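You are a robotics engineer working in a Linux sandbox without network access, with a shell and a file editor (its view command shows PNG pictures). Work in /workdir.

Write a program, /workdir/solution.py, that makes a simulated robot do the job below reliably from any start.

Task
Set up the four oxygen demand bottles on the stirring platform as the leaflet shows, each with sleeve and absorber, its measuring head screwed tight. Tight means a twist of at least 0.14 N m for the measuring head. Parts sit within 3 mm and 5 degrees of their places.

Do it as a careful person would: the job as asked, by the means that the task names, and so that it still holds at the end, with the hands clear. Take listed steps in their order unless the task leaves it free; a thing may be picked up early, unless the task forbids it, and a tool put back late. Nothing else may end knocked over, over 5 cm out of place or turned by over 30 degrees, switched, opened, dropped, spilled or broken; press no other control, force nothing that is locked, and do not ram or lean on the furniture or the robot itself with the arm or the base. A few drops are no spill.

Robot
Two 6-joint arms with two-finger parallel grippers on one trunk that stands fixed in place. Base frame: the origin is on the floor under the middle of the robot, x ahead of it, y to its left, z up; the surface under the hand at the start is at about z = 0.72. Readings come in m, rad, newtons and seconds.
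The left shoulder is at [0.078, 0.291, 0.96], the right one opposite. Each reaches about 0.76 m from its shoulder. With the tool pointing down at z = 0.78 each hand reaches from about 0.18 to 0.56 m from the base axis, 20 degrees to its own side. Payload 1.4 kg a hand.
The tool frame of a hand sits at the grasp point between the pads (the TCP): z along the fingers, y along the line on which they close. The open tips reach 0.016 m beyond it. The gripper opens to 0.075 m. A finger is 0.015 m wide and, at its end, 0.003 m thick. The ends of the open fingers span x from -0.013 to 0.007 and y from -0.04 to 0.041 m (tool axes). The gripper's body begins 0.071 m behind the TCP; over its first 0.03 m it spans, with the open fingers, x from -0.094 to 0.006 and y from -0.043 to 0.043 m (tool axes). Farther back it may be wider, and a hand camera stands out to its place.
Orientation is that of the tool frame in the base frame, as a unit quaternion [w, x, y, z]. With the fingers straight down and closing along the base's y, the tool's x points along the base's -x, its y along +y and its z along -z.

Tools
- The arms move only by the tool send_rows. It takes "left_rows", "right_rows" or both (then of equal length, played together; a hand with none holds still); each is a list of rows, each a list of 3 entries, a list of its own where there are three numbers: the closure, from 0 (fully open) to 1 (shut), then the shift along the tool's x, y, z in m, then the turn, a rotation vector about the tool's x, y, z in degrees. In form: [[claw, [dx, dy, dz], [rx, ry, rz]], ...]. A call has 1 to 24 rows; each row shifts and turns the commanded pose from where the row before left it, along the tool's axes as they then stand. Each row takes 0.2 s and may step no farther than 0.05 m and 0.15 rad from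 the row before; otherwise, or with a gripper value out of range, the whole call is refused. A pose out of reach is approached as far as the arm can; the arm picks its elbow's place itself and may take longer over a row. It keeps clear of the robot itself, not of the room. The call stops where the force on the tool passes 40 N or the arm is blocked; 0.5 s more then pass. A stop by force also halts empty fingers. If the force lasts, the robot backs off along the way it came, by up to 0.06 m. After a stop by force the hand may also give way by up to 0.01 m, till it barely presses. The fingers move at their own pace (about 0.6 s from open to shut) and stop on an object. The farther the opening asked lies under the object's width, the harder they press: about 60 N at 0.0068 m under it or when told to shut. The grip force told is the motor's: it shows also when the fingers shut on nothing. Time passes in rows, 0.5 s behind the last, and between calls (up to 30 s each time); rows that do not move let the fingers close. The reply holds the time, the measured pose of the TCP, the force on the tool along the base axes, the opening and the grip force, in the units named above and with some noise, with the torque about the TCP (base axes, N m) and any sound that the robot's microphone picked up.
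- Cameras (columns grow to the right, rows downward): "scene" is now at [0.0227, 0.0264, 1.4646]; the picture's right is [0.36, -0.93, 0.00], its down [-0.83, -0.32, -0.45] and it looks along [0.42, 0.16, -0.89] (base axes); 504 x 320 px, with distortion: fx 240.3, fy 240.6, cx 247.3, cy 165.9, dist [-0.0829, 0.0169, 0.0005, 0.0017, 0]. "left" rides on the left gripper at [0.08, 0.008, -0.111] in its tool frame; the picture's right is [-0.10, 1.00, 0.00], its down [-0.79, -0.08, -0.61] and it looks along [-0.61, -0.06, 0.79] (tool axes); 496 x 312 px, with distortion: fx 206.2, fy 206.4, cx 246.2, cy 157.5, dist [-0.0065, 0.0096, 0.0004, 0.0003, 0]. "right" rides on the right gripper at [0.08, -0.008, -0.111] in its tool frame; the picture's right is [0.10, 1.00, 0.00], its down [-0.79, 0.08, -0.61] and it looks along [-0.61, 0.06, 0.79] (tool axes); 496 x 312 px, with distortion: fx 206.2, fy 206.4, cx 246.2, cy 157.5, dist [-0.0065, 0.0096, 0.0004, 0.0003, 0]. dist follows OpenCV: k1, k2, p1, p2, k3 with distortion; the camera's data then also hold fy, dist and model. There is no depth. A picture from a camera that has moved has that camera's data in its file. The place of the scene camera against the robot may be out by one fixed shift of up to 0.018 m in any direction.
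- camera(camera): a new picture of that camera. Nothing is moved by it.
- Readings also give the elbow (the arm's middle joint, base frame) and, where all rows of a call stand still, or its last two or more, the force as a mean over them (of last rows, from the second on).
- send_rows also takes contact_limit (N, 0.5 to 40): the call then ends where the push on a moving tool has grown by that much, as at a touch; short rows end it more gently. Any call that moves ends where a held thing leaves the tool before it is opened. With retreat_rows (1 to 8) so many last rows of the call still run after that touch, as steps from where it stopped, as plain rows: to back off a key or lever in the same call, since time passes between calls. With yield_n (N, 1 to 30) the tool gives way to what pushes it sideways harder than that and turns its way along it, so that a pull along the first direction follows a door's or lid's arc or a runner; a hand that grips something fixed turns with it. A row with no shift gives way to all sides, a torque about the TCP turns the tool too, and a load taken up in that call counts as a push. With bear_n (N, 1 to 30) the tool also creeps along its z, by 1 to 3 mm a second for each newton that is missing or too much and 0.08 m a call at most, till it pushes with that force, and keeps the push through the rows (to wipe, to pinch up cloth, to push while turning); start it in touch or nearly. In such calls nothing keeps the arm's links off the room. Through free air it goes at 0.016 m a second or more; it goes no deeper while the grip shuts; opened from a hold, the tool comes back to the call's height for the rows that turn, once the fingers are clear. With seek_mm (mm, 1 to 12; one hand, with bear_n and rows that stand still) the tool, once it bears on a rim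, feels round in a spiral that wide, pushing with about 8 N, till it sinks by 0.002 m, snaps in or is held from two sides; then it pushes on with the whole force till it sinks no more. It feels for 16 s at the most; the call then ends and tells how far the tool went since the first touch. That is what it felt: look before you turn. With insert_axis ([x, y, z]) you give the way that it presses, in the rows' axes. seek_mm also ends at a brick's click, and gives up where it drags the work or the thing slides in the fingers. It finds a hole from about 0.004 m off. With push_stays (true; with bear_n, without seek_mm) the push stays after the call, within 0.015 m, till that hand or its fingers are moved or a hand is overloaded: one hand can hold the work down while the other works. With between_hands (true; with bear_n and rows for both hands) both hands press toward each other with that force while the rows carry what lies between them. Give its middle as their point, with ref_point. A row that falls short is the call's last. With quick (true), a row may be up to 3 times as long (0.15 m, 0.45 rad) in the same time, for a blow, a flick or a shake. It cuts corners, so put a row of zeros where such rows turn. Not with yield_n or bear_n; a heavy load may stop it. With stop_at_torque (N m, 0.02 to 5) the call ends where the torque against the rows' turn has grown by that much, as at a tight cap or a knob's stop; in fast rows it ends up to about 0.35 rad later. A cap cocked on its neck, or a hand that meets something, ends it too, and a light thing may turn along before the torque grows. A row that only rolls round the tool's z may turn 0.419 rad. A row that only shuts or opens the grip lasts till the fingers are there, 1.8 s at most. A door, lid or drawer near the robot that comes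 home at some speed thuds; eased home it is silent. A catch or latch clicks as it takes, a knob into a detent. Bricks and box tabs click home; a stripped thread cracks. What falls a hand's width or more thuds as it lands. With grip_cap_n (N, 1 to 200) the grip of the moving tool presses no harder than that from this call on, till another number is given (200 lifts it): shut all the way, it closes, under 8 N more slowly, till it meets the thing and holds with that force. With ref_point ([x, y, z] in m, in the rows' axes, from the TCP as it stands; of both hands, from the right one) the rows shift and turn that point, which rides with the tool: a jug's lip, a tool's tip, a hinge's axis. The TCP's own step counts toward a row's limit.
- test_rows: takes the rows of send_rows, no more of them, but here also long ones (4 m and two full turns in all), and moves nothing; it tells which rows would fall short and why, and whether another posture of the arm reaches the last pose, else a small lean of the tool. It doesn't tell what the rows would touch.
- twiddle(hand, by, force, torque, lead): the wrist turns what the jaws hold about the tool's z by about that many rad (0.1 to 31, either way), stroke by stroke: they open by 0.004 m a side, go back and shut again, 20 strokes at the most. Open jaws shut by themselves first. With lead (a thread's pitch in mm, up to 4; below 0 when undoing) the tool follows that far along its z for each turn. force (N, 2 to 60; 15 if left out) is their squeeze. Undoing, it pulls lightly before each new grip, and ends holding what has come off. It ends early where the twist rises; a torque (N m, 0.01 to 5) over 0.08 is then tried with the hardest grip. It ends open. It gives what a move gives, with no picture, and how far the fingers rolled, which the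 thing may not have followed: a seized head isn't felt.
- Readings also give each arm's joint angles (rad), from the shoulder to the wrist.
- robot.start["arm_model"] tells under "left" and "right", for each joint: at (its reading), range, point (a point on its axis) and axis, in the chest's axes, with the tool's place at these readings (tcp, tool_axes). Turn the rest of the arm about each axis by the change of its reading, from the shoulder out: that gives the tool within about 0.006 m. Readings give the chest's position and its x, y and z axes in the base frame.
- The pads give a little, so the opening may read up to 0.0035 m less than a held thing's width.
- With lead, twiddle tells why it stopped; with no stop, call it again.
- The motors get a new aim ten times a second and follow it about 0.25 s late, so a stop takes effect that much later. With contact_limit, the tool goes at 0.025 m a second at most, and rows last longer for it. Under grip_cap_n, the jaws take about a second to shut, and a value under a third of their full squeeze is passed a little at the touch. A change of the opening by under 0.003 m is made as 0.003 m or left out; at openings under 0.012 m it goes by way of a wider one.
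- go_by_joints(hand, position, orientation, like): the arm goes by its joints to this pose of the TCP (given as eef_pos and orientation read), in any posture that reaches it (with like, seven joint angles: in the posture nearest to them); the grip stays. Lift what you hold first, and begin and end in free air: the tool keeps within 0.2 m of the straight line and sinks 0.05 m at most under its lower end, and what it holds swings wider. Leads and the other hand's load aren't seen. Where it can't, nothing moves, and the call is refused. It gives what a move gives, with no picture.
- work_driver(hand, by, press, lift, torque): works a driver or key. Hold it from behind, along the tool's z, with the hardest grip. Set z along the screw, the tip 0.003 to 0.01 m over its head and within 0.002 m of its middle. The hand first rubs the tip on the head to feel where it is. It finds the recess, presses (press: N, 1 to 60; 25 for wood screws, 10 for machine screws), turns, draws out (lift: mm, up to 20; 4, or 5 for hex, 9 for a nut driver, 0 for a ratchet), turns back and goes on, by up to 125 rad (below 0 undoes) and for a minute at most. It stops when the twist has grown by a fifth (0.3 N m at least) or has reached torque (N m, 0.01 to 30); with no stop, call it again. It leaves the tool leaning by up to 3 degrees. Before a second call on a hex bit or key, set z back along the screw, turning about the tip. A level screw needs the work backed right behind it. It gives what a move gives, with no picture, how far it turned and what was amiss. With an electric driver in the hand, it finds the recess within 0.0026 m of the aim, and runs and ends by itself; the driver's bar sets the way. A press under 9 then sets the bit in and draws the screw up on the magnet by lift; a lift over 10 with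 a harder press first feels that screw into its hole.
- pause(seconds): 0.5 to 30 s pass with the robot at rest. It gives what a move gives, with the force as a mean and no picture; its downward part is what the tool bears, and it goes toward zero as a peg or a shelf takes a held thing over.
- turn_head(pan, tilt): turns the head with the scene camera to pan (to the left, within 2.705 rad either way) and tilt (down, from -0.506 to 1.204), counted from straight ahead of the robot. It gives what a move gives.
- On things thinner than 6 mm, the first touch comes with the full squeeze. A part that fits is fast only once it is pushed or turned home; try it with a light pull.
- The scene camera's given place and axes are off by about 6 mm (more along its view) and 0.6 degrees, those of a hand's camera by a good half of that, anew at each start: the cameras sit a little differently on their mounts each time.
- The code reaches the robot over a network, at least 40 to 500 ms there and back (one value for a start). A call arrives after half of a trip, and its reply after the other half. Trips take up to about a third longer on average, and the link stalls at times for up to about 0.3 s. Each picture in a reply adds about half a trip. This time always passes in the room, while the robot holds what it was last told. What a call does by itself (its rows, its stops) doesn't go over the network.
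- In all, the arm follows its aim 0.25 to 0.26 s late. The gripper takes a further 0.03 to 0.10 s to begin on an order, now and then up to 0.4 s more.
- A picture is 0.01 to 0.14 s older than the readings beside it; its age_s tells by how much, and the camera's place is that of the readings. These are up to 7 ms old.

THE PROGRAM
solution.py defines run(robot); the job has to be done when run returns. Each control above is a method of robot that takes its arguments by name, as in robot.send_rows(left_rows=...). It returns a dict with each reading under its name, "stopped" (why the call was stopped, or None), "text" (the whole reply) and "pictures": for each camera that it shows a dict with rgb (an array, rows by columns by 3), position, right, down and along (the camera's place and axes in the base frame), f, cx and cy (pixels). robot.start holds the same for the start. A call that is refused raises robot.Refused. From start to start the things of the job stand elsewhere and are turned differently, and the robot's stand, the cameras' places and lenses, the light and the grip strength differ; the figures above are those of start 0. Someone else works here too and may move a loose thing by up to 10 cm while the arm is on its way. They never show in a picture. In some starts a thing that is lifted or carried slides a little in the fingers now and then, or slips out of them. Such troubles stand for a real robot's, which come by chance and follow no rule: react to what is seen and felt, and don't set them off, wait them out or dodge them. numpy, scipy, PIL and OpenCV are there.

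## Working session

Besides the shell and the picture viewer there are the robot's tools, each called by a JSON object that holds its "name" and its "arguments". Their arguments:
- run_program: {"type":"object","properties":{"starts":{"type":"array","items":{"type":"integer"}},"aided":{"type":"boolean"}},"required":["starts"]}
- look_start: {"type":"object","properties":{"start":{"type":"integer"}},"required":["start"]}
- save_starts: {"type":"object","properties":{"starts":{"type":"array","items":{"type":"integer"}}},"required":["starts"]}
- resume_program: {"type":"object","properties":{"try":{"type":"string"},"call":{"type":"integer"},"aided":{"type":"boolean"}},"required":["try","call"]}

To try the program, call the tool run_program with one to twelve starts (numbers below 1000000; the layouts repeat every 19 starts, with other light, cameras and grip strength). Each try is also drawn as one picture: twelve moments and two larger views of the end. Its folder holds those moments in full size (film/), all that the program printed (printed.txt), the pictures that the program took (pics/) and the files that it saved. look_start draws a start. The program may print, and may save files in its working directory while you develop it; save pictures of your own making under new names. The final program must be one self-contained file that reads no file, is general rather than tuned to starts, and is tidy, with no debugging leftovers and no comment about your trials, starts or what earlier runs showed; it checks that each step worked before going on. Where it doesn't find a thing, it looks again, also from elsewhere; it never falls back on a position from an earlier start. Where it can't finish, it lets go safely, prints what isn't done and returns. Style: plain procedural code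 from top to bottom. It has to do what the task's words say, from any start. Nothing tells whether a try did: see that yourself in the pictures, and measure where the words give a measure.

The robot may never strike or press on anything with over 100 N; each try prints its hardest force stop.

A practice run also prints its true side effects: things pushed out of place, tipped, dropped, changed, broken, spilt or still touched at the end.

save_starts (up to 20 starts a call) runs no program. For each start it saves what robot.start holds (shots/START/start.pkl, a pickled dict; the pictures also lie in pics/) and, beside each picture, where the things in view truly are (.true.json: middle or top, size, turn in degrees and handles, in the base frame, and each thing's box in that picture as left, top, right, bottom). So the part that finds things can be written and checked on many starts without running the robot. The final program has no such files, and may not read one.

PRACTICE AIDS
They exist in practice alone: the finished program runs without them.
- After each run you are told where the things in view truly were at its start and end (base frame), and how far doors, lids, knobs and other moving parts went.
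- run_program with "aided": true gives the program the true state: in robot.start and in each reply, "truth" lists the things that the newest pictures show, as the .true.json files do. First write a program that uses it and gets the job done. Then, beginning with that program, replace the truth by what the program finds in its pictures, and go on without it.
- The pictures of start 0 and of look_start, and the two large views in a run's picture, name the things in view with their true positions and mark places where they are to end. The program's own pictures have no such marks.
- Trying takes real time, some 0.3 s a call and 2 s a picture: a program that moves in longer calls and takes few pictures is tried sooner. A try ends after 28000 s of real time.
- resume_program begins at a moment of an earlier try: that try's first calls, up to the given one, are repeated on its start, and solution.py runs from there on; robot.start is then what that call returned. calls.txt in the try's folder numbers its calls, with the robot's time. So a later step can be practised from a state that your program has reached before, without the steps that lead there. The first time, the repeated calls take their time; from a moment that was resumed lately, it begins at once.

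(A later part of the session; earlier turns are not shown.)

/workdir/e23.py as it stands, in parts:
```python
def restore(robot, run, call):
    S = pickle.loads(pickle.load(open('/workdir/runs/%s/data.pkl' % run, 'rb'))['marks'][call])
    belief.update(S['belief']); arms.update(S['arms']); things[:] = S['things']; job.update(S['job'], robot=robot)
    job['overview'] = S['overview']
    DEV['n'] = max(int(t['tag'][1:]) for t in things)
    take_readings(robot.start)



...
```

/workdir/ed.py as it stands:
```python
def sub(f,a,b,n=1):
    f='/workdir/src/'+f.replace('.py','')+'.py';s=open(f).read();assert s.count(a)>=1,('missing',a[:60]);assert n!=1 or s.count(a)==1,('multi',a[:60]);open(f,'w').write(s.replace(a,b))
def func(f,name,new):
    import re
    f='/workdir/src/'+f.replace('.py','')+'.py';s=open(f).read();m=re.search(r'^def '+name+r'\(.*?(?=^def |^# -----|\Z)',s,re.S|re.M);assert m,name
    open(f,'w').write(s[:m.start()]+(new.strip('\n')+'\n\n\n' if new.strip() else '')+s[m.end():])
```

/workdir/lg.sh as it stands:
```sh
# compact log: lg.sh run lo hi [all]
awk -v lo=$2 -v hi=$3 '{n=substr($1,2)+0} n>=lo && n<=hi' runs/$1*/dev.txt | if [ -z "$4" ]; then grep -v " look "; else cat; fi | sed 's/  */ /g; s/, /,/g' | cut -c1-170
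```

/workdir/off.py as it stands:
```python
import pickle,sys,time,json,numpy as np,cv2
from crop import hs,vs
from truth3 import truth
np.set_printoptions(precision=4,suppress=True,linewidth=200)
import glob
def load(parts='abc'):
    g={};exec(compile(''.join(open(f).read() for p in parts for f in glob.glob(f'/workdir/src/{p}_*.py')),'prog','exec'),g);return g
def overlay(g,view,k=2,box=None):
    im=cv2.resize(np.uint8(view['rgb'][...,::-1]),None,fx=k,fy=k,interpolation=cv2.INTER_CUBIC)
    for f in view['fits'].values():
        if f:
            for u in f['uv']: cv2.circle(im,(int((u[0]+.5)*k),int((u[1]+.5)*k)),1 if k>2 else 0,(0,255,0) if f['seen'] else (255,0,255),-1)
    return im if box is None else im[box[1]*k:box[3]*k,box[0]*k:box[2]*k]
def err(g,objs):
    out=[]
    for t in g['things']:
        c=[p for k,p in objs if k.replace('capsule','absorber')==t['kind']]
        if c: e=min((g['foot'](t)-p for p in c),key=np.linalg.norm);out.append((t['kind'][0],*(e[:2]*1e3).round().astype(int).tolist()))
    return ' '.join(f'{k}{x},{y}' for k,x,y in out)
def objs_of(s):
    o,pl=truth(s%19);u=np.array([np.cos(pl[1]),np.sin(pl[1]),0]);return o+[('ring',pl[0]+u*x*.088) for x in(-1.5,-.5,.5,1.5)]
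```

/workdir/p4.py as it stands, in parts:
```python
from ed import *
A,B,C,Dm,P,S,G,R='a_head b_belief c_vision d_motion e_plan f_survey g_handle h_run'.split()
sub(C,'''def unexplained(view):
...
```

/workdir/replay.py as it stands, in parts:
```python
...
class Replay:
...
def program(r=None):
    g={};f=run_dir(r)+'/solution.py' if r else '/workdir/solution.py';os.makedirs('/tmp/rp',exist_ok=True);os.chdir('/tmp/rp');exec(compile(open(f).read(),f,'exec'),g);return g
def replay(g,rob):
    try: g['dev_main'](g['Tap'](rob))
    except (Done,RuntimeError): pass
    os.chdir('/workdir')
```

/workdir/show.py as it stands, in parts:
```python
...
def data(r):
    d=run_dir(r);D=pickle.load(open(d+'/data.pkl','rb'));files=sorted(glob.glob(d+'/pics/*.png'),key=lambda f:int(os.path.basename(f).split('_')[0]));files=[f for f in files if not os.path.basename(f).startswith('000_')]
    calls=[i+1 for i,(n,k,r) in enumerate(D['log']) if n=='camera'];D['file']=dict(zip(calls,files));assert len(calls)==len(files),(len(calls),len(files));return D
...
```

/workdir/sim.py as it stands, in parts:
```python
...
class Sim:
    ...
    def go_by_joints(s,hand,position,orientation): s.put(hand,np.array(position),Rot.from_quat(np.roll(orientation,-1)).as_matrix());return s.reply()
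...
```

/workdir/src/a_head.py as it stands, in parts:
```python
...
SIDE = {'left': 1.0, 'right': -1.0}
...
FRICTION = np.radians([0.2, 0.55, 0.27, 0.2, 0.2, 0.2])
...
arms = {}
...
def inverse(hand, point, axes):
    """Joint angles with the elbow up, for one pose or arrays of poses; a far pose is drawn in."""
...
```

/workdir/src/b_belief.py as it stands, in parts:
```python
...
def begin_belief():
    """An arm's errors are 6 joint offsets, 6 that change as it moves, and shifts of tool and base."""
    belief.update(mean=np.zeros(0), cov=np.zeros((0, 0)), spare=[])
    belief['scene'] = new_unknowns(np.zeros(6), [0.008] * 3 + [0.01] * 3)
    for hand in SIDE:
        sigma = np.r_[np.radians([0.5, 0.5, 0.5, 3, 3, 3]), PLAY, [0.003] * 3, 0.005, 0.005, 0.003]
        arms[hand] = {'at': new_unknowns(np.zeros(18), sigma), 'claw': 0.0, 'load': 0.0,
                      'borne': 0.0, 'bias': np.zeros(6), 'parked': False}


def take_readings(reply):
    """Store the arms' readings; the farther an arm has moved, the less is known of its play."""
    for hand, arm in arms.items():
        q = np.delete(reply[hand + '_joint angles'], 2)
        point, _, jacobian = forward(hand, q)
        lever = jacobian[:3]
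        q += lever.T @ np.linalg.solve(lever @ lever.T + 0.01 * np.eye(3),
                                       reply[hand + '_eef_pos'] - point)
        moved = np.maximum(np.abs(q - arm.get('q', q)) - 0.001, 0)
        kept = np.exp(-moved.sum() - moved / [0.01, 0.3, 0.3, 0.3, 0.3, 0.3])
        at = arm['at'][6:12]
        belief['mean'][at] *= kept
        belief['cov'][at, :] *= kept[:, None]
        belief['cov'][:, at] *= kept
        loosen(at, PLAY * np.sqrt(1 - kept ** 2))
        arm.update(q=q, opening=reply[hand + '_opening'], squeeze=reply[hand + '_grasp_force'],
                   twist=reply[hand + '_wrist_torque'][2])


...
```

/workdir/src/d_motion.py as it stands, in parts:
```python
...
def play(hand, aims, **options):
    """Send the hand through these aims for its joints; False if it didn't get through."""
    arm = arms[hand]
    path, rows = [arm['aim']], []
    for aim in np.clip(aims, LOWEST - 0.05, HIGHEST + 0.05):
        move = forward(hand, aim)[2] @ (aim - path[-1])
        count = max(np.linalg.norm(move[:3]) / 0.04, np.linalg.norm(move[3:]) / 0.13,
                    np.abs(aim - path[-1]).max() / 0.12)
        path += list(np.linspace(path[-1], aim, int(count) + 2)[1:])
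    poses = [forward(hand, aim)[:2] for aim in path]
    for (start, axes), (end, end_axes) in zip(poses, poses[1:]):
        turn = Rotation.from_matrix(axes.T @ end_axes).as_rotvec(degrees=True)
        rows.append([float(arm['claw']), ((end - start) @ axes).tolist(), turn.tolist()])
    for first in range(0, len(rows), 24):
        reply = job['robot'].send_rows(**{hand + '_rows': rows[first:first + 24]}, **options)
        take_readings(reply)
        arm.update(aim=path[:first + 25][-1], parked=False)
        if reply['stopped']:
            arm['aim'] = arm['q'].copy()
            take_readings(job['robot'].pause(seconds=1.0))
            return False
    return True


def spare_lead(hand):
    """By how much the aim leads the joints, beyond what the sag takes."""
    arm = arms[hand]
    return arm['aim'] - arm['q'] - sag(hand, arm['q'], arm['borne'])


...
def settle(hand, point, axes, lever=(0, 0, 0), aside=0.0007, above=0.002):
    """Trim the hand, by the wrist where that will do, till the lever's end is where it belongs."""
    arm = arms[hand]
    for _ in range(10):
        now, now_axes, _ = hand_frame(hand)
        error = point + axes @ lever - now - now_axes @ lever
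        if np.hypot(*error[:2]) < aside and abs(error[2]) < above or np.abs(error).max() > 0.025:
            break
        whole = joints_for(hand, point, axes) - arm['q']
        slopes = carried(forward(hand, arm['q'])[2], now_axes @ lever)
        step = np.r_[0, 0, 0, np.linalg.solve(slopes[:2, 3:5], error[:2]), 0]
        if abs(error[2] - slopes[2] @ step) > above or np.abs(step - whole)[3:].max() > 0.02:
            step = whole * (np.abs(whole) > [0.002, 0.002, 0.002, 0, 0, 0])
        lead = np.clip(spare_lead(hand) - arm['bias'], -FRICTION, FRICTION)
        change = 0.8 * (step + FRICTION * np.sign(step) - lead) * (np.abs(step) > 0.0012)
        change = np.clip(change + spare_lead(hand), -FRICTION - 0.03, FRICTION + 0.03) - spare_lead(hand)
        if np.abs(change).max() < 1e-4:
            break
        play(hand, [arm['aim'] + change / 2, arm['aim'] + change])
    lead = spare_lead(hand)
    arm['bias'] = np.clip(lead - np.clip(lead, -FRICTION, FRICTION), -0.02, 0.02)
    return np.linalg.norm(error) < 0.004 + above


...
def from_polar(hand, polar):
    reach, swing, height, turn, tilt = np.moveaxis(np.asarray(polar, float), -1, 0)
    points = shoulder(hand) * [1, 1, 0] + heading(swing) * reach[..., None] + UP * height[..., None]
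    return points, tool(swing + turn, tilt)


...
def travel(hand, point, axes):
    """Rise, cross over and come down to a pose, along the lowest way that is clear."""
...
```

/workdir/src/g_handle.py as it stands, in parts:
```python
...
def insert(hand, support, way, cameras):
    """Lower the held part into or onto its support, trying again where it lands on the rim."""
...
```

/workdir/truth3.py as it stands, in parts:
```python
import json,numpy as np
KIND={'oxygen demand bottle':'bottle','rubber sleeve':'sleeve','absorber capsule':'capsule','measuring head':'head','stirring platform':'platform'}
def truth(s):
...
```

```bash
cd /workdir && grep -v -E "regrip|turn [lr]" runs/038_start2021/dev.txt | awk -F'[# ]' '$2>490' | cut -c1-170
```

```text
#497 look left ok r1 r3 h7 s8 s10 b13 a17* a18 s23 b27 b31
#498 look right ok r0 r2 s8 s10 s11 b13 b15 A17!* A18! s23 a25 b27 h29 B31!
#503 look left ok r1 r3 h7 s8 s10 b13 a17* a18 s23 b27 b31
#504 look right ok r0 R2 s8 s10 s11 b13 b15 A17!* A18 s23 a25 b27 H29 B31!
#504 line_up True a17 err [0.6, -0.0, -0.5] in hand [5.8, 0.0, -54.1] [ 0.  -1.1] open 0.0107 TRUE [-1.0, 0.0] dz 1.1 tilt 1
#507 look left ok r1 r3 h7 s8 s10 b13 a17* a18 s23 b27 b31
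#508 look right ok r0 R2 s8 s10 s11 b13 b15 A17!* A18 s23 a25 b27 h29 B31!
#508 line_up True a17 err [0.5, -0.1, 1.8] in hand [5.7, -0.0, -54.0] [ 0.  -1.1] open 0.0107 TRUE [-1.0, 0.0] dz 1.7 tilt 1
#509 lower True [0.9, -0.4, -0.8]
#510 lower True [0.5, -0.8, -1.2]
#510 let_go 0.0107 19.3
#514 look left ok r1 r3 h7 s8 s10 b13 a17 a18 s23 b27 b31
#515 look right ok r0 r2 s8 s10 s11 b13 b15 a17 A18 s23 a25 b27 h29 B31!
#515 seated True a17 [0.4, -0.4, 0.0] [0. 0.] TRUE 0.843 0
#515 CARRY a19 [0.2529 0.1291 0.7274] s23 right [28. 82. 39.] 0.1
#520 look right ok r0 r1 r2 s10 s11 b13 b15 a18 a19 H21! b31
#522 look right ok r0 r1 r2 s10 b15 a19 H21 b31
#529 close_in True right a19 [-0.8, 0.0, 0.7]
#531 take True a19 open 0.0115 10.8
#532 >> ['heard: thud', 'stopped in row 20 (right hand): the held thing left the tool; the commanded pose is now the measured one']
#533 TRAVEL FAILED right [0.4705 0.0293 0.9588] [ 0.3278 -0.0823  0.954 ]
#533 RECOVER a19
#538 look scene ok r0 r1 r2 r3 h4 h7 s8 s10 s11 b13 b15 a17 a18 h21 s23 a25 b27 h29 b31
#540 look left ok r0 r1 r2 s10 s11 b15 h21 a25 h29 b31
#542 look left ok r0 r1 r2 r3 h4 h7 s8 s10 s11 b13 b15 h21 s23 a25 b27 b31
#544 look left ok r0 r1 r2 r3 h7 s8 s10 s11 b13 b15 a17 a18 h21 s23 a25 b27 b31
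#546 look left ok r0 r1 r2 r3 s8 s10 s11 b13 b15 a17 a18 s23 a25 b27 b31
#549 look right ok r0 r1 r3 h4 h7 s8! B13! A17! S23! b27 b31
#551 look right ok r1 r3! h7! s8! b13 a17 s23! b27 h29!
#553 look right ok r0 r1 r2 r3 h7 s10 s11 b13 b15 A18! h21 s23 a25 b27 h29 b31
#555 look right ok r0 r1 R2! r3 h7 s8 s10 s11 b13 b15 a17 a18 s23 a25 b27 h29 b31
#556 new a32 [ 0.252  -0.0757  0.7259] [ 0.82 -0.57 -0.  ] [0.82 0.77 0.72]
#559 look left ok r3 h4 h7 b27
#564 look right ok r0 R1! r3 h4 h7 b13 B27
#564 new a33 [ 0.252  -0.0757  0.7259] [ 0.82 -0.57 -0.  ] [0.82 0.77 0.72 0.91 0.67]
#564 CARRY a33 [ 0.252  -0.0757  0.7259] s23 right [80. 49. 39.] 3.5
#567 look right ok r3 h4 b27 a33
#580 look right ok r3 h4! a33
#584 close_in True right a33 [-3.6, -1.3, 2.9]
#586 take True a33 open 0.0112 7.2
#599 look right ok s8 s10 s11 b13 b15 a17 a18 s23 a25 b27 b31 a33*
#600 look left ok h4 s8 b13 a17 s23 b27 a33*
#603 look right ok s8 s10 s11 b13 b15 a17 a18 s23 A25! b27 b31 a33*
#604 look left ok h4 s8 b13 a17 s23 b27 a33*
#604 line_up True a33 err [0.5, -1.2, 1.2] in hand [11.6, -0.2, -47.5] [-0.  2.] open 0.0112 TRUE [0.0, -2.0] dz -0.4 tilt 178
#609 look right ok s8 s10 s11 b13 b15 a17 a18 s23 a25 b27 b31 a33*
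#610 look left ok h4 s8 b13 a17 s23 b27 A33*
#612 look right ok s8 s10 s11 b13 b15 a17 a18 s23 a25 b27 b31 a33*
#613 look left ok h4 s8 b13 a17 s23 b27 A33*
#615 look right ok s8 s10 s11 b13 b15 a17 a18 s23 a25 b27 b31 a33*
#616 look left ok h4 s8 b13 a17 s23 b27 A33*
#616 line_up True a33 err [-0.1, -0.2, -0.4] in hand [11.0, -0.2, -47.5] [-0.   3.1] open 0.0112 TRUE [0.0, 0.0] dz -0.7 tilt 178
#617 lower True [-0.4, 0.6, 0.4]
#618 lower True [0.5, -1.3, -2.5]
#618 let_go 0.0112 7.4
#622 look right ok s8 s10 s11 b13 b15 a17 a18 s23 a25 b27 b31 a33
#623 look left ok h4 s8 b13 a17 s23 b27 a33
#623 seated True a33 [0.5, 0.2, 0.0] [0. 0.] TRUE 0.843 180
#623 CARRY h29 [0.4195 0.574  0.7462] b15 left [60. 77. -0.] 2.0
#630 look left ok h29
#649 close_in False left h29 [22.2, 31.9, 70.4]
#649 take False h29 open 0.0747 0.2
#649 RECOVER h29
#649 CARRY h29 [0.4202 0.5744 0.7461] b15 left [72. 69. -8.] 2.9
#652 look left UNTRUSTED H29!
#653 look left UNTRUSTED H29
#653 close_in False left h29 [6.2, 5.0, 51.7]
#653 take False h29 open 0.0747 0.1
#653 RECOVER h29
#655 look left ok h21 H29!
#659 look right ok r0 r2 s11 b15 h21 a25 H29 b31
#659 inspect False h29
#662 look scene ok r0 r1 r2 r3 h4 h7 s8 s10 s11 b13 b15 a17 a18 h21 s23 a25 b27 b31 a33
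#664 look left ok r0 r1 r2 s10 s11 b15 h21 a25 b31
#666 look left ok r0 r1 r2 r3 h4 h7 s8 s10 s11 b13 b15 a17 a18 h21 a25 b27 b31
#668 look left ok r0 r1 r2 r3 h7 s8 s10 s11 b13 b15 a18 h21 s23 a25 b27 b31 a33
#670 look left ok r0 r1 r2 r3 s8 s10 s11 b13 b15 a17 a18 s23 a25 b27 b31 a33
#673 look right ok r0 R1! r3 h4 h7 s8 b13 a17 s23 b27 a33
#675 look right ok r1 r3! h7! s8! B13! a17 S23! b27 a33
#677 look right ok r0 r1 r2 r3 h7 s10 s11 b13 b15 A18 h21 s23 a25 b27 b31
#679 look right ok r0 r1 R2! r3 h7 s8 s10 s11 b13 b15 a17 a18 s23 a25 b27 b31 a33
#680 new h34 [0.4304 0.5958 0.7459] [-0.94  0.34 -0.  ] [0.9  1.   0.69 0.75 0.56]
#682 look left ok h21
#686 look right ok r2 s11 b15 h21 a25 b31
#686 new h35 [0.4304 0.5958 0.7459] [-0.94  0.34 -0.  ] [0.9  1.   0.69 0.75 0.56 1.01 0.6 ]
#686 CARRY h35 [0.4304 0.5958 0.7459] b15 left [60. 71. -0.] 1.7
#691 look left ok h35
#708 close_in False left h35 [20.7, 32.6, 72.0]
#708 take False h35 open 0.0747 0.0
#708 RECOVER h35
#708 CARRY h35 [0.4315 0.5961 0.7459] b15 left [72. 71. -8.] 2.8
#711 look left UNTRUSTED H35!
#712 look left UNTRUSTED H35!
#712 close_in False left h35 [5.7, 4.7, 51.5]
#712 take False h35 open 0.0747 0.1
#712 RECOVER h35
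#714 look left ok h21 H35
#718 look right ok r2 s11 b15 h21 a25 b31 H35
#718 inspect False h35
#721 look scene ok r0 r1 r2 r3 h4 h7 s8 s10 s11 b13 b15 a17 a18 h21 s23 a25 b27 b31 a33
#723 look left ok r0 r1 r2 s10 s11 b15 h21 a25 b31
#725 look left ok r0 r1 r2 r3 h4 h7 s8 s10 s11 b13 b15 a17 a18 h21 a25 b27 b31
#727 look left ok r0 r1 r2 r3 h7 s8 s10 s11 b13 b15 a18 h21 s23 a25 b27 b31 a33
#729 look left ok r0 r1 r2 r3 s8 s10 s11 b13 b15 a17 a18 s23 a25 b27 b31 a33
#732 look right ok r0 R1! r3 h4 h7 s8 b13 a17 s23 b27 b31 a33
#734 look right ok r1 r3 h7 s8 b13 a17 s23 b27 a33
#736 look right ok r0 r1 r2 r3 h7 s10 s11 b13 b15 a18 h21 s23 a25 b27 b31
#738 look right ok r0 r1 R2! r3 h7 s8 s10 s11 b13 b15 a17 a18 s23 a25 b27 b31 a33
#741 look left ok r2 h21
#743 look left ok r2 B15! h21
#745 look left ok r0 r1 r2 r3 h7 s8 s11 b13 b15 a17 h21 s23 b27 b31 a33
#747 look left ok r0 r1 r2 r3 h7 s10 s11! b13 b15 a18 a25 b27 b31
#749 new h36 [0.4395 0.6136 0.7459] [-0.91  0.42 -0.  ] [0.89 0.91 0.51 0.44 0.57 0.92 0.91]
#751 look left ok h21
#755 look right ok r2 s11 b15 h21 a25 b31
#755 new h37 [0.4395 0.6136 0.7459] [-0.91  0.42 -0.  ] [0.88 0.91 0.51 0.44 0.57 0.92 0.91 0.81 0.57]
#755 CARRY h37 [0.4395 0.6136 0.7459] b15 left [56. 72. -0.] 2.3
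#760 look left ok h37
#773 close_in False left h37 [18.9, 31.6, 71.3]
#773 take False h37 open 0.0747 0.1
```

```bash
cd /workdir && cat calls.py | head -30; sh lg.sh 038_start2021 624 650 all | cut -c1-220 | head -60
```

```text
# calls.py run lo hi kind: readings and the truth of the things of a kind that change
from show import *
D=data(sys.argv[1]);last={}
for i in range(int(sys.argv[2]),int(sys.argv[3])+1):
    n,k,r=D['log'][i-1];t=[(np.round(np.array(x['centre'])*1e3).astype(int).tolist(),x['tilt']) for x in r.get('truth') or [] if sys.argv[4] in x['name']]
    new=[x for x in t if not any(np.abs(np.subtract(x[0],y[0])).max()<2 and abs(x[1]-y[1])<2 for y in last.get('t',[]))];last['t']=last.get('t',[])+new
    h=sys.argv[5] if len(sys.argv)>5 else 'left'
    if n=='camera':
        if new: print(i,k['camera'],new)
    else: print(i,round(r['time_s']),np.round(np.array(r[h+'_eef_pos'])*1e3).astype(int).tolist(),'o',r[h+'_opening'],'g',r[h+'_grasp_force'],'F',r[h+'_ft_force'],(r['stopped'] or '')[:40],*new)
#630 look left ok h29
#649 close_in False left h29 [22.2,31.9,70.4]
#649 take False h29 open 0.0747 0.2
#649 RECOVER h29
#649 CARRY h29 [0.4202 0.5744 0.7461] b15 left [72. 69. -8.] 2.9
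```

```bash
cd /workdir && cat show.py; N=1 K=1 C=3 python3 show.py 038_start2021 559 564 567 580 630 652 && ls runs/038_start2021/pics | head -3
```

```text
from off import *
import os
def run_dir(r): return sorted(glob.glob(f'/workdir/runs/{r}*'))[0]
def data(r):
    d=run_dir(r);D=pickle.load(open(d+'/data.pkl','rb'));files=sorted(glob.glob(d+'/pics/*.png'),key=lambda f:int(os.path.basename(f).split('_')[0]));files=[f for f in files if not os.path.basename(f).startswith('000_')]
    calls=[i+1 for i,(n,k,r) in enumerate(D['log']) if n=='camera'];D['file']=dict(zip(calls,files));assert len(calls)==len(files),(len(calls),len(files));return D
def pic(D,n,k=2,box=None,dots=True):
    im=cv2.imread(D['file'][n]);im=(255*(im/255.)**.75).astype(np.uint8);im=cv2.resize(im,None,fx=k,fy=k,interpolation=cv2.INTER_CUBIC)
    for name,f in D['fits'].get(n,{}).items() if dots else []:
        c=(0,255,0) if f['seen'] else (255,0,255)
        for u in f['uv']: cv2.circle(im,(int((u[0]+.5)*k),int((u[1]+.5)*k)),1 if k>2 else 0,c,-1)
        u=f['uv'][f['uv'][:,1].argmin()]*k;cv2.putText(im,f"{name} {f.get('score',0)*100:.0f}",(int(u[0])-25,int(u[1])-4),0,.38,(0,255,255),1)
    if box: im=im[int(box[1]*k):int(box[3]*k),int(box[0]*k):int(box[2]*k)].copy()
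    cv2.putText(im,str(n),(3,14),0,.5,(0,0,255),2);return im
if __name__=='__main__':
    a=sys.argv[1:];D=data(a[0]);k=float(os.environ.get('K',1.5));box=eval(os.environ.get('B','None'));c=int(os.environ.get('C',2));ims=[pic(D,int(n),k,box,not os.environ.get('N')) for n in a[1:]]
    cv2.imwrite('/workdir/v/x.png',vs([hs(ims[i:i+c]) for i in range(0,len(ims),c)]))Traceback (most recent call last):
  File "/workdir/show.py", line 16, in <module>
    a=sys.argv[1:];D=data(a[0]);k=float(os.environ.get('K',1.5));box=eval(os.environ.get('B','None'));c=int(os.environ.get('C',2));ims=[pic(D,int(n),k,box,not os.environ.get('N')) for n in a[1:]]
                     ~~~~^^^^^^
  File "/workdir/show.py", line 6, in data
    calls=[i+1 for i,(n,k,r) in enumerate(D['log']) if n=='camera'];D['file']=dict(zip(calls,files));assert len(calls)==len(files),(len(calls),len(files));return D
                                                                                                            ^^^^^^^^^^^^^^^^^^^^^^
AssertionError: (181, 182)
```

```bash
cd /workdir && sed -i "s/D\['file'\]=dict(zip(calls,files));assert len(calls)==len(files),(len(calls),len(files));/files=files[len(files)-len(calls):];D['file']=dict(zip(calls,files));/" show.py && N=1 K=1 C=3 python3 show.py 038_start2021 559 564 567 580 630 652 && python3 - <<'E'
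from show import *
D=data('038_start2021')
for i in range(624,654):
    n,k,r=D['log'][i-1]
    if n!='camera': print(i,np.round(np.array(r['left_eef_pos'])*1e3).astype(int),np.round(r['left_joint angles'],2),r['left_ft_force'],[l[:150] for l in r['text'].split('\n') if 'short' in l or 'reach' in l])
E
```

```text
624 [421 118 950] [ 0.29  0.    0.    2.2   0.09  1.02 -0.44] [0.4, -0.2, 1.3] []
625 [421 118 950] [ 0.29  0.    0.    2.2   0.09  1.02 -0.44] [0.0, 0.7, 0.6] []
626 [421 118 950] [ 0.29  0.    0.    2.2   0.09  1.02 -0.44] [-0.8, -0.5, 2.1] []
627 [367 301 947] [ 0.04 -0.02  0.    1.98  0.84  1.78  0.45] [-1.2, 0.1, -1.2] []
628 [325 455 948] [-0.81  0.18  0.    1.83  1.18  1.3   1.38] [3.0, 2.8, -0.9] []
629 [394 585 793] [-0.98  0.73  0.    1.81  0.47  1.08  1.84] [-3.1, -2.3, 2.2] []
631 [392 585 788] [-0.98  0.75  0.    1.79  0.48  1.08  1.82] [0.2, 1.4, 1.1] []
632 [392 584 789] [-0.98  0.75  0.    1.79  0.49  1.07  1.8 ] [-0.2, -0.5, -0.3] []
633 [393 587 792] [-0.98  0.74  0.    1.78  0.5   1.07  1.8 ] [2.2, 1.7, -1.4] []
634 [396 591 796] [-0.98  0.74  0.    1.77  0.49  1.08  1.8 ] [1.0, 0.6, -1.7] []
635 [397 593 797] [-0.98  0.74  0.    1.76  0.49  1.07  1.8 ] [-1.2, -0.8, -1.0] []
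636 [398 595 800] [-0.98  0.74  0.    1.76  0.49  1.07  1.8 ] [-0.2, -0.5, -2.7] []
637 [398 595 802] [-0.98  0.74  0.    1.76  0.5   1.07  1.8 ] [1.1, -1.1, -2.4] []
638 [400 598 805] [-0.98  0.73  0.    1.74  0.5   1.07  1.8 ] [0.1, 0.1, -2.2] []
639 [402 602 808] [-0.98  0.73  0.    1.74  0.49  1.07  1.8 ] [1.6, 3.6, -2.5] []
640 [403 606 810] [-0.99  0.73  0.    1.73  0.49  1.07  1.8 ] [0.2, -1.6, -0.6] []
641 [394 590 748] [-0.98  0.87  0.    1.78  0.37  1.06  1.8 ] [-1.5, -2.4, 1.8] []
642 [396 594 748] [-0.98  0.87  0.    1.77  0.36  1.07  1.8 ] [-2.4, -4.1, 2.1] []
643 [398 596 750] [-0.98  0.87  0.    1.76  0.36  1.07  1.8 ] [-0.9, -1.0, 0.0] []
644 [399 599 752] [-0.98  0.87  0.    1.75  0.36  1.07  1.8 ] [0.0, 1.0, -0.5] []
645 [402 602 754] [-0.98  0.87  0.    1.74  0.36  1.07  1.8 ] [0.3, 0.8, -2.1] []
646 [404 606 756] [-0.98  0.87  0.    1.74  0.36  1.07  1.8 ] [0.5, 2.2, -2.4] []
647 [406 606 758] [-0.98  0.87  0.    1.73  0.36  1.07  1.8 ] [-0.8, -1.0, 0.0] []
648 [407 610 760] [-0.98  0.87  0.    1.72  0.36  1.07  1.8 ] [-0.6, -1.6, -0.6] []
649 [411 615 812] [-0.98  0.75  0.    1.68  0.5   1.07  1.8 ] [0.6, 0.7, -3.4] []
650 [411 616 812] [-0.98  0.75  0.    1.68  0.5   1.07  1.8 ] [-0.2, 1.0, -1.3] []
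651 [394 588 794] [-0.92  0.72  0.    1.7   0.62  1.27  1.84] [1.2, 5.0, -2.1] []
```

View /workdir/v/x.png

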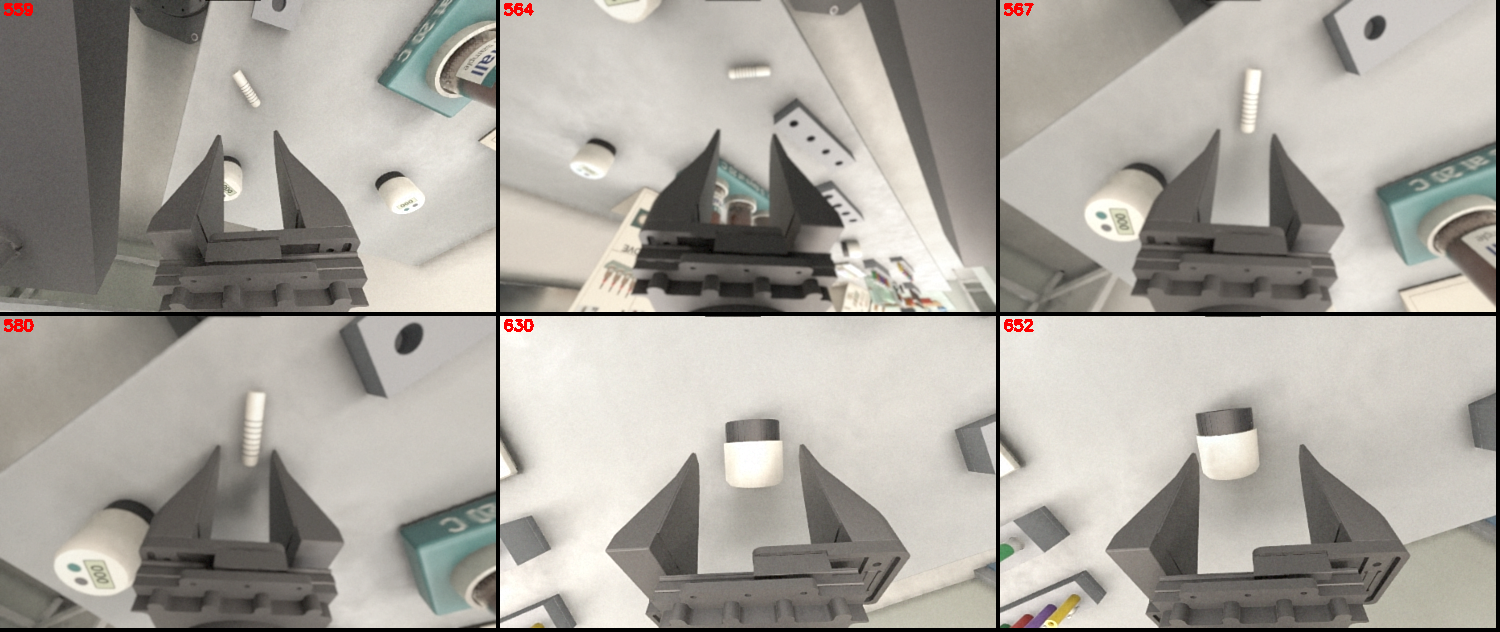

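```bash
cd /workdir && cat replay.py; python3 - <<'E'
from show import *
D=data('038_start2021')
print(D['log'][628][2]['text'][-900:])
S=pickle.load(open(glob.glob('shots/*/start.pkl')[0],'rb'))
print([j['range'] for j in S['arm_model']['left']['joints']] if 'joints' in S['arm_model']['left'] else S['arm_model']['left'])
E
```

```text
import os;os.environ['OMP_NUM_THREADS']=os.environ['OPENBLAS_NUM_THREADS']='1'
from show import *
class Done(BaseException): pass
class Replay:
    class Refused(Exception): pass
    def __init__(s,r,until=10**9,hook=None): s.D=data(r);s.start=s.D['start'];s.n=0;s.until=min(until,len(s.D['log']));s.hook=hook
    def __getattr__(s,name):
        def call(**kw):
            if s.n>=s.until: raise Done()
            n,k,r=s.D['log'][s.n];s.n+=1
            if n!=name: print('diverged',s.n,n,name);raise Done()
            if n=='camera': r=dict(r,pictures={c:dict(p,rgb=cv2.imread(s.D['file'][s.n])[...,::-1].copy()) for c,p in r['pictures'].items()})
            return r
        return call
def program(r=None):
    g={};f=run_dir(r)+'/solution.py' if r else '/workdir/solution.py';os.makedirs('/tmp/rp',exist_ok=True);os.chdir('/tmp/rp');exec(compile(open(f).read(),f,'exec'),g);return g
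def replay(g,rob):
    try: g['dev_main'](g['Tap'](rob))
    except (Done,RuntimeError): pass
    os.chdir('/workdir')
time_s: 1884.2
left_eef_pos: [0.3935, 0.5851, 0.793]
left_orientation: [0.044, 0.952, -0.173, 0.249]
left_ft_force: [-3.1, -2.3, 2.2]
left_wrist_torque: [0.0, -0.05, -0.01]
left_opening: 0.0747
left_grasp_force: 0.0
left_joint angles: [-0.976, 0.728, 0.0, 1.806, 0.473, 1.075, 1.841]
left_elbow: [0.1701, 0.4619, 1.1571]
right_eef_pos: [0.094, -0.5489, 1.0292]
right_orientation: [0.071, 0.661, 0.743, -0.077]
right_ft_force: [0.1, 1.7, -0.7]
right_wrist_torque: [-0.08, 0.01, -0.04]
right_opening: 0.0372
right_grasp_force: 0.0
right_joint angles: [-1.422, -0.086, 0.0, 1.695, 1.325, 1.597, 0.03]
right_elbow: [0.0601, -0.297, 1.223]
left joints allow a turn about the tool's z of: [4.014, -0.175]
chest position: [0.0001, -0.0, 0.96]
chest axes: [[1.0, 0.0, 0.0], [0.0, 1.0, 0.0], [0.0, 0.0, 1.0]]
head pan, tilt: [0.201, 1.028]
{'at': [-0.41923, 0.10105, 0.0, 1.65614, 1.37881, 1.58162, -0.41644], 'range': [[-2.58309, 3.01942], [-1.53589, 2.05949], [0.0, 0.0], [0.03491, 3.05433], [-1.53589, 1.53589], [0.03491, 3.10669], [-2.05949, 2.05949]], 'point': [[0.06, 0.3, -0.0409], [0.0783, 0.3081, 0.0], [0.0783, 0.3081, 0.0], [0.1026, 0.319, 0.2627], [0.3327, 0.4215, 0.2762], [0.3691, 0.4378, 0.2024], [0.333, 0.4221, 0.1669]], 'axis': [[0.0, 0.0, -1.0], [-0.4071, 0.9134, 0.0], [0.0, 0.0, 0.0], [-0.4071, 0.9134, 0.0], [-0.4071, 0.9134, 0.0], [0.9134, 0.4071, 0.0055], [-0.0006, -0.0122, 0.9999]], 'slides': [False, False, False, False, False, False, False], 'tcp': [0.2891, 0.4236, 0.0359], 'tool_axes': [[-1.0, -0.0028, -0.0006], [-0.0028, 0.9999, 0.0122], [0.0006, 0.0122, -0.9999]]}
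```

```bash
cd /workdir && cat > t42.py <<'E'
from replay import *
r='038_start2021'
g=program(r);rob=Replay(r,650);g['print']=lambda *a,**k:None
inner=g['play']
def play(hand,aims,**k):
    a0=g['arms'][hand]['aim'].copy()
    res=inner(hand,aims,**k)
    if rob.n>622:
        a=g['arms'][hand];print(rob.n,hand,len(aims),'aim',a['aim'].round(3),'q',a['q'].round(3),'max',np.max(aims,0).round(2),'min',np.min(aims,0).round(2))
    return res
g['play']=play
replay(g,rob)
E
time python3 t42.py
```

```text
625 right 29 aim [-1.424 -0.076  1.687  1.327  1.601  0.027] q [-1.422 -0.085  1.697  1.324  1.597  0.03 ] max [0.63 0.34 2.32 1.33 1.62 0.07] min [-1.42 -0.16  1.69 -0.95  1.59  0.03]
626 left 1 aim [ 0.311 -0.     2.2    0.076  1.035 -0.421] q [ 0.292  0.003  2.197  0.087  1.021 -0.442] max [ 0.31 -0.    2.2   0.08  1.03 -0.42] min [ 0.31 -0.    2.2   0.08  1.03 -0.42]
629 left 38 aim [-0.977  0.717  1.845  0.442  1.08   1.854] q [-0.976  0.729  1.806  0.473  1.075  1.841] max [0.27 0.72 2.51 1.25 1.79 1.85] min [-1.11 -0.42  1.72  0.1   0.96 -0.51]
631 left 2 aim [-0.984  0.734  1.835  0.463  1.072  1.817] q [-0.98   0.748  1.794  0.482  1.075  1.819] max [-0.98  0.73  1.84  0.46  1.08  1.84] min [-0.98  0.73  1.83  0.45  1.07  1.82]
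632 left 2 aim [-0.986  0.722  1.829  0.476  1.069  1.802] q [-0.979  0.747  1.788  0.494  1.073  1.799] max [-0.99  0.73  1.83  0.48  1.07  1.81] min [-0.99  0.72  1.83  0.47  1.07  1.8 ]
633 left 2 aim [-0.989  0.71   1.822  0.474  1.067  1.805] q [-0.981  0.746  1.776  0.501  1.073  1.798] max [-0.99  0.72  1.83  0.47  1.07  1.8 ] min [-0.99  0.71  1.82  0.47  1.07  1.8 ]
634 left 2 aim [-0.989  0.707  1.811  0.468  1.066  1.808] q [-0.98   0.742  1.768  0.494  1.075  1.805] max [-0.99  0.71  1.82  0.47  1.07  1.81] min [-0.99  0.71  1.81  0.47  1.07  1.81]
635 left 2 aim [-0.992  0.702  1.803  0.466  1.063  1.8  ] q [-0.981  0.741  1.765  0.489  1.073  1.801] max [-0.99  0.7   1.81  0.47  1.06  1.8 ] min [-0.99  0.7   1.8   0.47  1.06  1.8 ]
636 left 2 aim [-0.994  0.701  1.799  0.474  1.062  1.8  ] q [-0.981  0.737  1.761  0.49   1.073  1.801] max [-0.99  0.7   1.8   0.47  1.06  1.8 ] min [-0.99  0.7   1.8   0.47  1.06  1.8 ]
637 left 2 aim [-0.994  0.698  1.796  0.481  1.06   1.8  ] q [-0.981  0.735  1.756  0.496  1.073  1.801] max [-0.99  0.7   1.8   0.48  1.06  1.8 ] min [-0.99  0.7   1.8   0.48  1.06  1.8 ]
638 left 2 aim [-0.996  0.695  1.791  0.477  1.059  1.8  ] q [-0.983  0.733  1.745  0.501  1.07   1.801] max [-1.    0.7   1.79  0.48  1.06  1.8 ] min [-1.    0.7   1.79  0.48  1.06  1.8 ]
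639 left 2 aim [-0.996  0.695  1.78   0.47   1.066  1.8  ] q [-0.982  0.731  1.738  0.494  1.072  1.801] max [-1.    0.7   1.79  0.47  1.07  1.8 ] min [-1.    0.7   1.78  0.47  1.06  1.8 ]
640 left 2 aim [-0.996  0.695  1.773  0.468  1.066  1.8  ] q [-0.985  0.731  1.731  0.489  1.07   1.801] max [-1.    0.7   1.78  0.47  1.07  1.8 ] min [-1.    0.7   1.77  0.47  1.07  1.8 ]
641 left 8 aim [-0.991  0.858  1.829  0.334  1.07   1.803] q [-0.984  0.867  1.777  0.37   1.065  1.799] max [-0.99  0.86  1.83  0.45  1.07  1.8 ] min [-1.    0.74  1.77  0.33  1.07  1.8 ]
642 left 2 aim [-0.991  0.858  1.812  0.336  1.075  1.805] q [-0.984  0.871  1.768  0.36   1.07   1.799] max [-0.99  0.86  1.82  0.34  1.08  1.81] min [-0.99  0.86  1.81  0.34  1.07  1.8 ]
643 left 2 aim [-0.991  0.842  1.802  0.333  1.076  1.808] q [-0.984  0.871  1.759  0.361  1.073  1.799] max [-0.99  0.85  1.81  0.33  1.08  1.81] min [-0.99  0.84  1.8   0.33  1.08  1.81]
644 left 2 aim [-0.991  0.839  1.794  0.328  1.076  1.81 ] q [-0.984  0.87   1.753  0.358  1.073  1.803] max [-0.99  0.84  1.8   0.33  1.08  1.81] min [-0.99  0.84  1.79  0.33  1.08  1.81]
645 left 2 aim [-0.991  0.839  1.788  0.326  1.069  1.81 ] q [-0.983  0.87   1.742  0.36   1.073  1.805] max [-0.99  0.84  1.79  0.33  1.07  1.81] min [-0.99  0.84  1.79  0.33  1.07  1.81]
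646 left 2 aim [-0.991  0.839  1.777  0.326  1.068  1.802] q [-0.985  0.869  1.735  0.356  1.072  1.801] max [-0.99  0.84  1.78  0.33  1.07  1.81] min [-0.99  0.84  1.78  0.33  1.07  1.8 ]
647 left 2 aim [-0.991  0.839  1.769  0.326  1.068  1.802] q [-0.982  0.869  1.728  0.358  1.073  1.801] max [-0.99  0.84  1.77  0.33  1.07  1.8 ] min [-0.99  0.84  1.77  0.33  1.07  1.8 ]
648 left 2 aim [-0.994  0.839  1.763  0.324  1.068  1.802] q [-0.984  0.869  1.719  0.356  1.073  1.801] max [-0.99  0.84  1.77  0.33  1.07  1.8 ] min [-0.99  0.84  1.76  0.32  1.07  1.8 ]
649 left 6 aim [-0.994  0.715  1.723  0.476  1.068  1.802] q [-0.982  0.754  1.681  0.496  1.073  1.803] max [-0.99  0.82  1.74  0.48  1.07  1.8 ] min [-0.99  0.71  1.72  0.36  1.07  1.8 ]
650 left 1 aim [-0.994  0.715  1.723  0.476  1.068  1.802] q [-0.983  0.754  1.68   0.496  1.073  1.803] max [-0.99  0.71  1.72  0.48  1.07  1.8 ] min [-0.99  0.71  1.72  0.48  1.07  1.8 ]
real	1m49.842s
user	1m52.319s
sys	0m3.207s
```

```bash
cd /workdir && python3 - <<'E'
from show import *
D=data('038_start2021')
for i in (627,628,629):
    r=D['log'][i-1][2];print(i,r['time_s'],r['stopped'],[l[:200] for l in r['text'].split('\n') if not any(l.startswith(k) for k in ['time_s', 'left_', 'right_', 'chest', 'head pan'])],r['left_joint angles'],[k for k in r if k not in ('text',)] if i==629 else '')
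E
grep -h ">>" runs/03[0-7]*/dev.txt | sed 's/^#[0-9]* //' | sed 's/[0-9.]\+/N/g' | cut -c1-200 | sort | uniq -c | sort -rn | head -20
```

```text
627 1875.1 None ["left joints allow a turn about the tool's z of: [2.618, -1.571]"] [0.045, -0.024, 0.0, 1.983, 0.84, 1.777, 0.454] 
628 1880.4 None ["left joints allow a turn about the tool's z of: [3.665, -0.524]"] [-0.813, 0.18, 0.0, 1.829, 1.185, 1.302, 1.375] 
629 1884.2 None ["left joints allow a turn about the tool's z of: [4.014, -0.175]"] [-0.976, 0.728, 0.0, 1.806, 0.473, 1.075, 1.841] ['stopped', 'time_s', 'left_eef_pos', 'left_orientation', 'left_ft_force', 'left_wrist_torque', 'left_opening', 'left_grasp_force', 'left_joint angles', 'left_elbow', 'right_eef_pos', 'right_orientation', 'right_ft_force', 'right_wrist_torque', 'right_opening', 'right_grasp_force', 'right_joint angles', 'right_elbow', "left joints allow a turn about the tool's z of", 'chest position', 'chest axes', 'head pan, tilt', 'truth', 'pictures']
      3 >> ['stopped in row N (right hand): the held thing left the tool; the commanded pose is now the measured one']
      2 >> ['stopped in row N (left hand): the arm was blocked; the commanded pose is now the measured one']
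      2 >> ['heard: thud', 'stopped in row N (left hand): the held thing left the tool; the commanded pose is now the measured one']
      2 >> ["left hand out of reach, approached as far as the arm can: row N (row N: the arm can't take that pose from this posture; short by N m and N rad)"]
      1 >> ['stopped in row N (right hand): the arm was blocked; the commanded pose is now the measured one']
      1 >> ['stopped in row N (left hand): the held thing left the tool; the commanded pose is now the measured one']
      1 >> ['stopped in row N (left hand): the force on the tool passed its limit at N N (the readings are from after the stop); the commanded pose is now the measured one']
      1 >> ['stopped in row N (left hand): the arm was blocked (hand on something outside); the commanded pose is now the measured one']
      1 >> ["left hand out of reach, approached as far as the arm can: row N (row N: the arm can't take that pose from this posture; short by N m and N rad)", 'stopped in row N (left hand): the force on the t
```

```bash
cd /workdir && mkdir -p fall && cat > t43.py <<'E'
# pickle the state at each search for lost parts in recorded runs
from replay import *
def prepare(r):
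    g=program(r);rob=Replay(r);inner=g['detect'];truth={}
    def det(views,kind,least,again=False,fewest=1):
        if again:
            job={k:v for k,v in g['job'].items() if k not in('robot','scores')}
            vs_=[{k:v for k,v in x.items() if k not in ('maps','fits')} for x in views]
            for x in vs_: x['rgb']=x['rgb'].astype(np.uint8)
            job['overview']=vs_[0]
            seen=[x for n,k,rr in rob.D['log'][max(rob.n-40,0):rob.n] for x in rr.get('truth') or [] if any(w in x['name'] for w in ('bottle','sleeve','capsule','measuring'))]
            pickle.dump(dict(belief=g['belief'],arms=g['arms'],things=g['things'],job=job,views=vs_,kind=kind,truth=seen,fewest=fewest),open('/workdir/fall/%s_%d_%s_%d.pkl'%(r,rob.n,kind,fewest),'wb'))
        return inner(views,kind,least,again,fewest)
    g['detect']=det;g['print']=lambda *a,**k:None
    try: replay(g,rob)
    except SystemError: pass
if __name__=='__main__':
    from multiprocessing import Pool
    Pool(2).map(prepare,sys.argv[1:],1)
E
nohup python3 t43.py 037_start2012 037_start2021 038_start2021 > t43.log 2>&1 &
python3 - <<'E'
from ed import *
sub('d_motion',"""            arm['aim'] = arm['q'].copy()
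            take_readings""","""            arm.update(aim=arm['q'].copy(), adrift=True)
            take_readings""")
sub('d_motion',"""        change = np.clip(change + spare_lead(hand), -FRICTION - 0.03, FRICTION + 0.03) - spare_lead(hand)
""","""        room = FRICTION + 0.03 - np.sign(change) * spare_lead(hand)
        change = np.sign(change) * np.clip(room, 0, np.abs(change))
""")
func('d_motion','park','''def go_home(hand):
    """Go to the parking pose by the joints, after which the arm's aim is known exactly again."""
    robot, arm, (point, axes) = job['robot'], arms[hand], parking_pose(hand)
    aim = inverse(hand, point, axes)
    try:
        take_readings(robot.go_by_joints(
            hand=hand, position=point.tolist(), like=np.insert(aim, 2, 0).tolist(),
            orientation=np.roll(Rotation.from_matrix(axes).as_quat(), 1).tolist()))
        arm.update(aim=aim, bias=np.zeros(6), adrift=False, parked=True)
    except robot.Refused:
        arm['adrift'] = True


def park(hand):
    """Bring a hand beside the robot, out of the other hand's way and out of the scene picture."""
    arm = arms[hand]
    if not arm['parked']:
        there = travel(hand, *parking_pose(hand))
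        arm['parked'] = True
        if there and (arm['adrift'] or np.any(np.abs(spare_lead(hand) - arm['bias']) > FRICTION + 0.012)):
            go_home(hand)
''')
sub('d_motion','def go_home(hand):','''def parking_pose(hand):
    return from_polar(hand, [0.24, 1.4 * SIDE[hand], 1.03, 0, 0.15])


def go_home(hand):''')
sub('f_survey',"""    for hand, arm in arms.items():
        point, axes = from_polar(hand, [0.24, 1.4 * SIDE[hand], 1.03, 0, 0.15])
        orientation = np.roll(Rotation.from_matrix(axes).as_quat(), 1)
        take_readings(robot.go_by_joints(hand=hand, position=point.tolist(),
                                         orientation=orientation.tolist()))
        arm.update(aim=inverse(hand, point, axes), parked=True)
        locate_mount""","""        arm['aim'] = arm['q'].copy()
    for hand in SIDE:
        go_home(hand)
        park(hand)
        locate_mount""")
sub('b_belief',"'parked': False}","'parked': False, 'adrift': False}")
E
python3 - <<'E'
from show import *
for r in ('034_start2021','034_start2016','038_start2021'):
    D=data(r)
    print(r,[ (i+1,k['hand']) for i,(n,k,x) in enumerate(D['log']) if n=='go_by_joints'])
print(D['log'][0][2]['text'][:300])
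D=data('034_start2021');print(D['log'][0][1],D['log'][0][2]['text'])
E
```

```text
034_start2021 [(1, 'left'), (3, 'right')]
034_start2016 [(1, 'left'), (3, 'right')]
038_start2021 []
time_s: 829.6
left_eef_pos: [0.1029, 0.5237, 1.0237]
left_orientation: [0.044, -0.639, 0.766, 0.05]
left_ft_force: [0.4, 1.0, 0.9]
left_wrist_torque: [0.03, 0.04, -0.04]
left_opening: 0.075
left_grasp_force: 0.2
left_joint angles: [-1.368, -0.106, 0.0, 1.738, 1.381, 1.595, 0.021]
left_elbow: [0.0582
{'hand': 'left', 'position': [0.10079211429605785, 0.5365079351972304, 1.03], 'orientation': [0.0573094012030707, -0.6424066741435329, 0.7626920767805747, 0.04827104272464327]} time_s: 1.7
left_eef_pos: [0.1006, 0.5401, 1.03]
left_orientation: [0.059, -0.644, 0.761, 0.052]
left_ft_force: [2.0, 2.3, 2.4]
left_wrist_torque: [0.0, 0.07, 0.05]
left_opening: 0.075
left_grasp_force: 0.1
left_joint angles: [-1.4, -0.066, 0.0, 1.676, 1.377, 1.574, 0.002]
left_elbow: [0.0601, 0.302, 1.2229]
right_eef_pos: [0.3188, -0.0965, 0.9476]
right_orientation: [0.001, -0.001, 1.0, 0.006]
right_ft_force: [1.1, -0.2, 1.0]
right_wrist_torque: [0.01, 0.0, -0.02]
right_opening: 0.075
right_grasp_force: 0.0
right_joint angles: [0.586, 0.353, 0.0, 1.536, 1.244, 1.56, 0.586]
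right_elbow: [0.1529, -0.238, 1.2081]
chest position: [0.0001, -0.0, 0.96]
chest axes: [[1.0, 0.0001, 0.0], [-0.0001, 1.0, 0.0], [0.0, 0.0, 1.0]]
head pan, tilt: [0.185, 0.969]
```

```bash
cd /workdir && sleep 500; ls -la fall; cat t43.log; N=1 K=1 C=3 python3 show.py 037_start2012 285 289 293 297 301 303
```

```text
total 640804
drwxr-xr-x  2 agent agent     4096 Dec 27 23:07 .
drwxr-xr-x 10 agent agent     4096 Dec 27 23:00 ..
-rw-r--r--  1 agent agent 12331005 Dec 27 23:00 037_start2012_259_head_1.pkl
-rw-r--r--  1 agent agent 16781680 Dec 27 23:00 037_start2012_271_head_2.pkl
-rw-r--r--  1 agent agent 16781903 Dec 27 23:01 037_start2012_271_sleeve_1.pkl
-rw-r--r--  1 agent agent 19011449 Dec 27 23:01 037_start2012_281_bottle_1.pkl
-rw-r--r--  1 agent agent 19011357 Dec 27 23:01 037_start2012_281_sleeve_2.pkl
-rw-r--r--  1 agent agent 21243535 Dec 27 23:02 037_start2012_289_absorber_1.pkl
-rw-r--r--  1 agent agent 21243535 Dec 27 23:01 037_start2012_289_bottle_2.pkl
-rw-r--r--  1 agent agent 23477925 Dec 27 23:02 037_start2012_297_absorber_2.pkl
-rw-r--r--  1 agent agent 27953617 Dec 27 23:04 037_start2012_309_absorber_1.pkl
-rw-r--r--  1 agent agent 27953617 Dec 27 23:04 037_start2012_309_bottle_1.pkl
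-rw-r--r--  1 agent agent 30194919 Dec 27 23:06 037_start2012_316_absorber_2.pkl
-rw-r--r--  1 agent agent 33561745 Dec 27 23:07 037_start2012_324_bottle_1.pkl
-rw-r--r--  1 agent agent 12330879 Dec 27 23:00 037_start2021_284_head_1.pkl
-rw-r--r--  1 agent agent 14555061 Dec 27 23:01 037_start2021_290_head_2.pkl
-rw-r--r--  1 agent agent 14555189 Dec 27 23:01 037_start2021_290_sleeve_1.pkl
-rw-r--r--  1 agent agent 16782094 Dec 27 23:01 037_start2021_300_absorber_1.pkl
-rw-r--r--  1 agent agent 16782094 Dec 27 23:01 037_start2021_300_bottle_1.pkl
-rw-r--r--  1 agent agent 16781996 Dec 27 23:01 037_start2021_300_sleeve_2.pkl
-rw-r--r--  1 agent agent 19011556 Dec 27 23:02 037_start2021_309_absorber_2.pkl
-rw-r--r--  1 agent agent 23478126 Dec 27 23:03 037_start2021_320_bottle_1.pkl
-rw-r--r--  1 agent agent 23478123 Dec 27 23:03 037_start2021_320_head_1.pkl
-rw-r--r--  1 agent agent 25714814 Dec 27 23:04 037_start2021_326_bottle_2.pkl
-rw-r--r--  1 agent agent 29074731 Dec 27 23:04 037_start2021_335_head_1.pkl
-rw-r--r--  1 agent agent 31317509 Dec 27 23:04 037_start2021_341_head_2.pkl
-rw-r--r--  1 agent agent 13085811 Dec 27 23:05 038_start2021_39_bottle_1.pkl
-rw-r--r--  1 agent agent 15342552 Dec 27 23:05 038_start2021_45_bottle_2.pkl
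-rw-r--r--  1 agent agent 13491691 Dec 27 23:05 038_start2021_556_absorber_1.pkl
-rw-r--r--  1 agent agent 15757398 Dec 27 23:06 038_start2021_564_absorber_2.pkl
-rw-r--r--  1 agent agent 13950701 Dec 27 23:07 038_start2021_680_head_1.pkl
-rw-r--r--  1 agent agent 16227930 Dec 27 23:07 038_start2021_686_head_2.pkl
-rw-r--r--  1 agent agent 14462488 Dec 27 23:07 038_start2021_739_head_1.pkl
-rw-r--r--  1 agent agent 19045584 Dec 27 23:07 038_start2021_749_head_1.pkl
-rw-r--r--  1 agent agent 21340584 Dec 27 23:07 038_start2021_755_head_2.pkl
```

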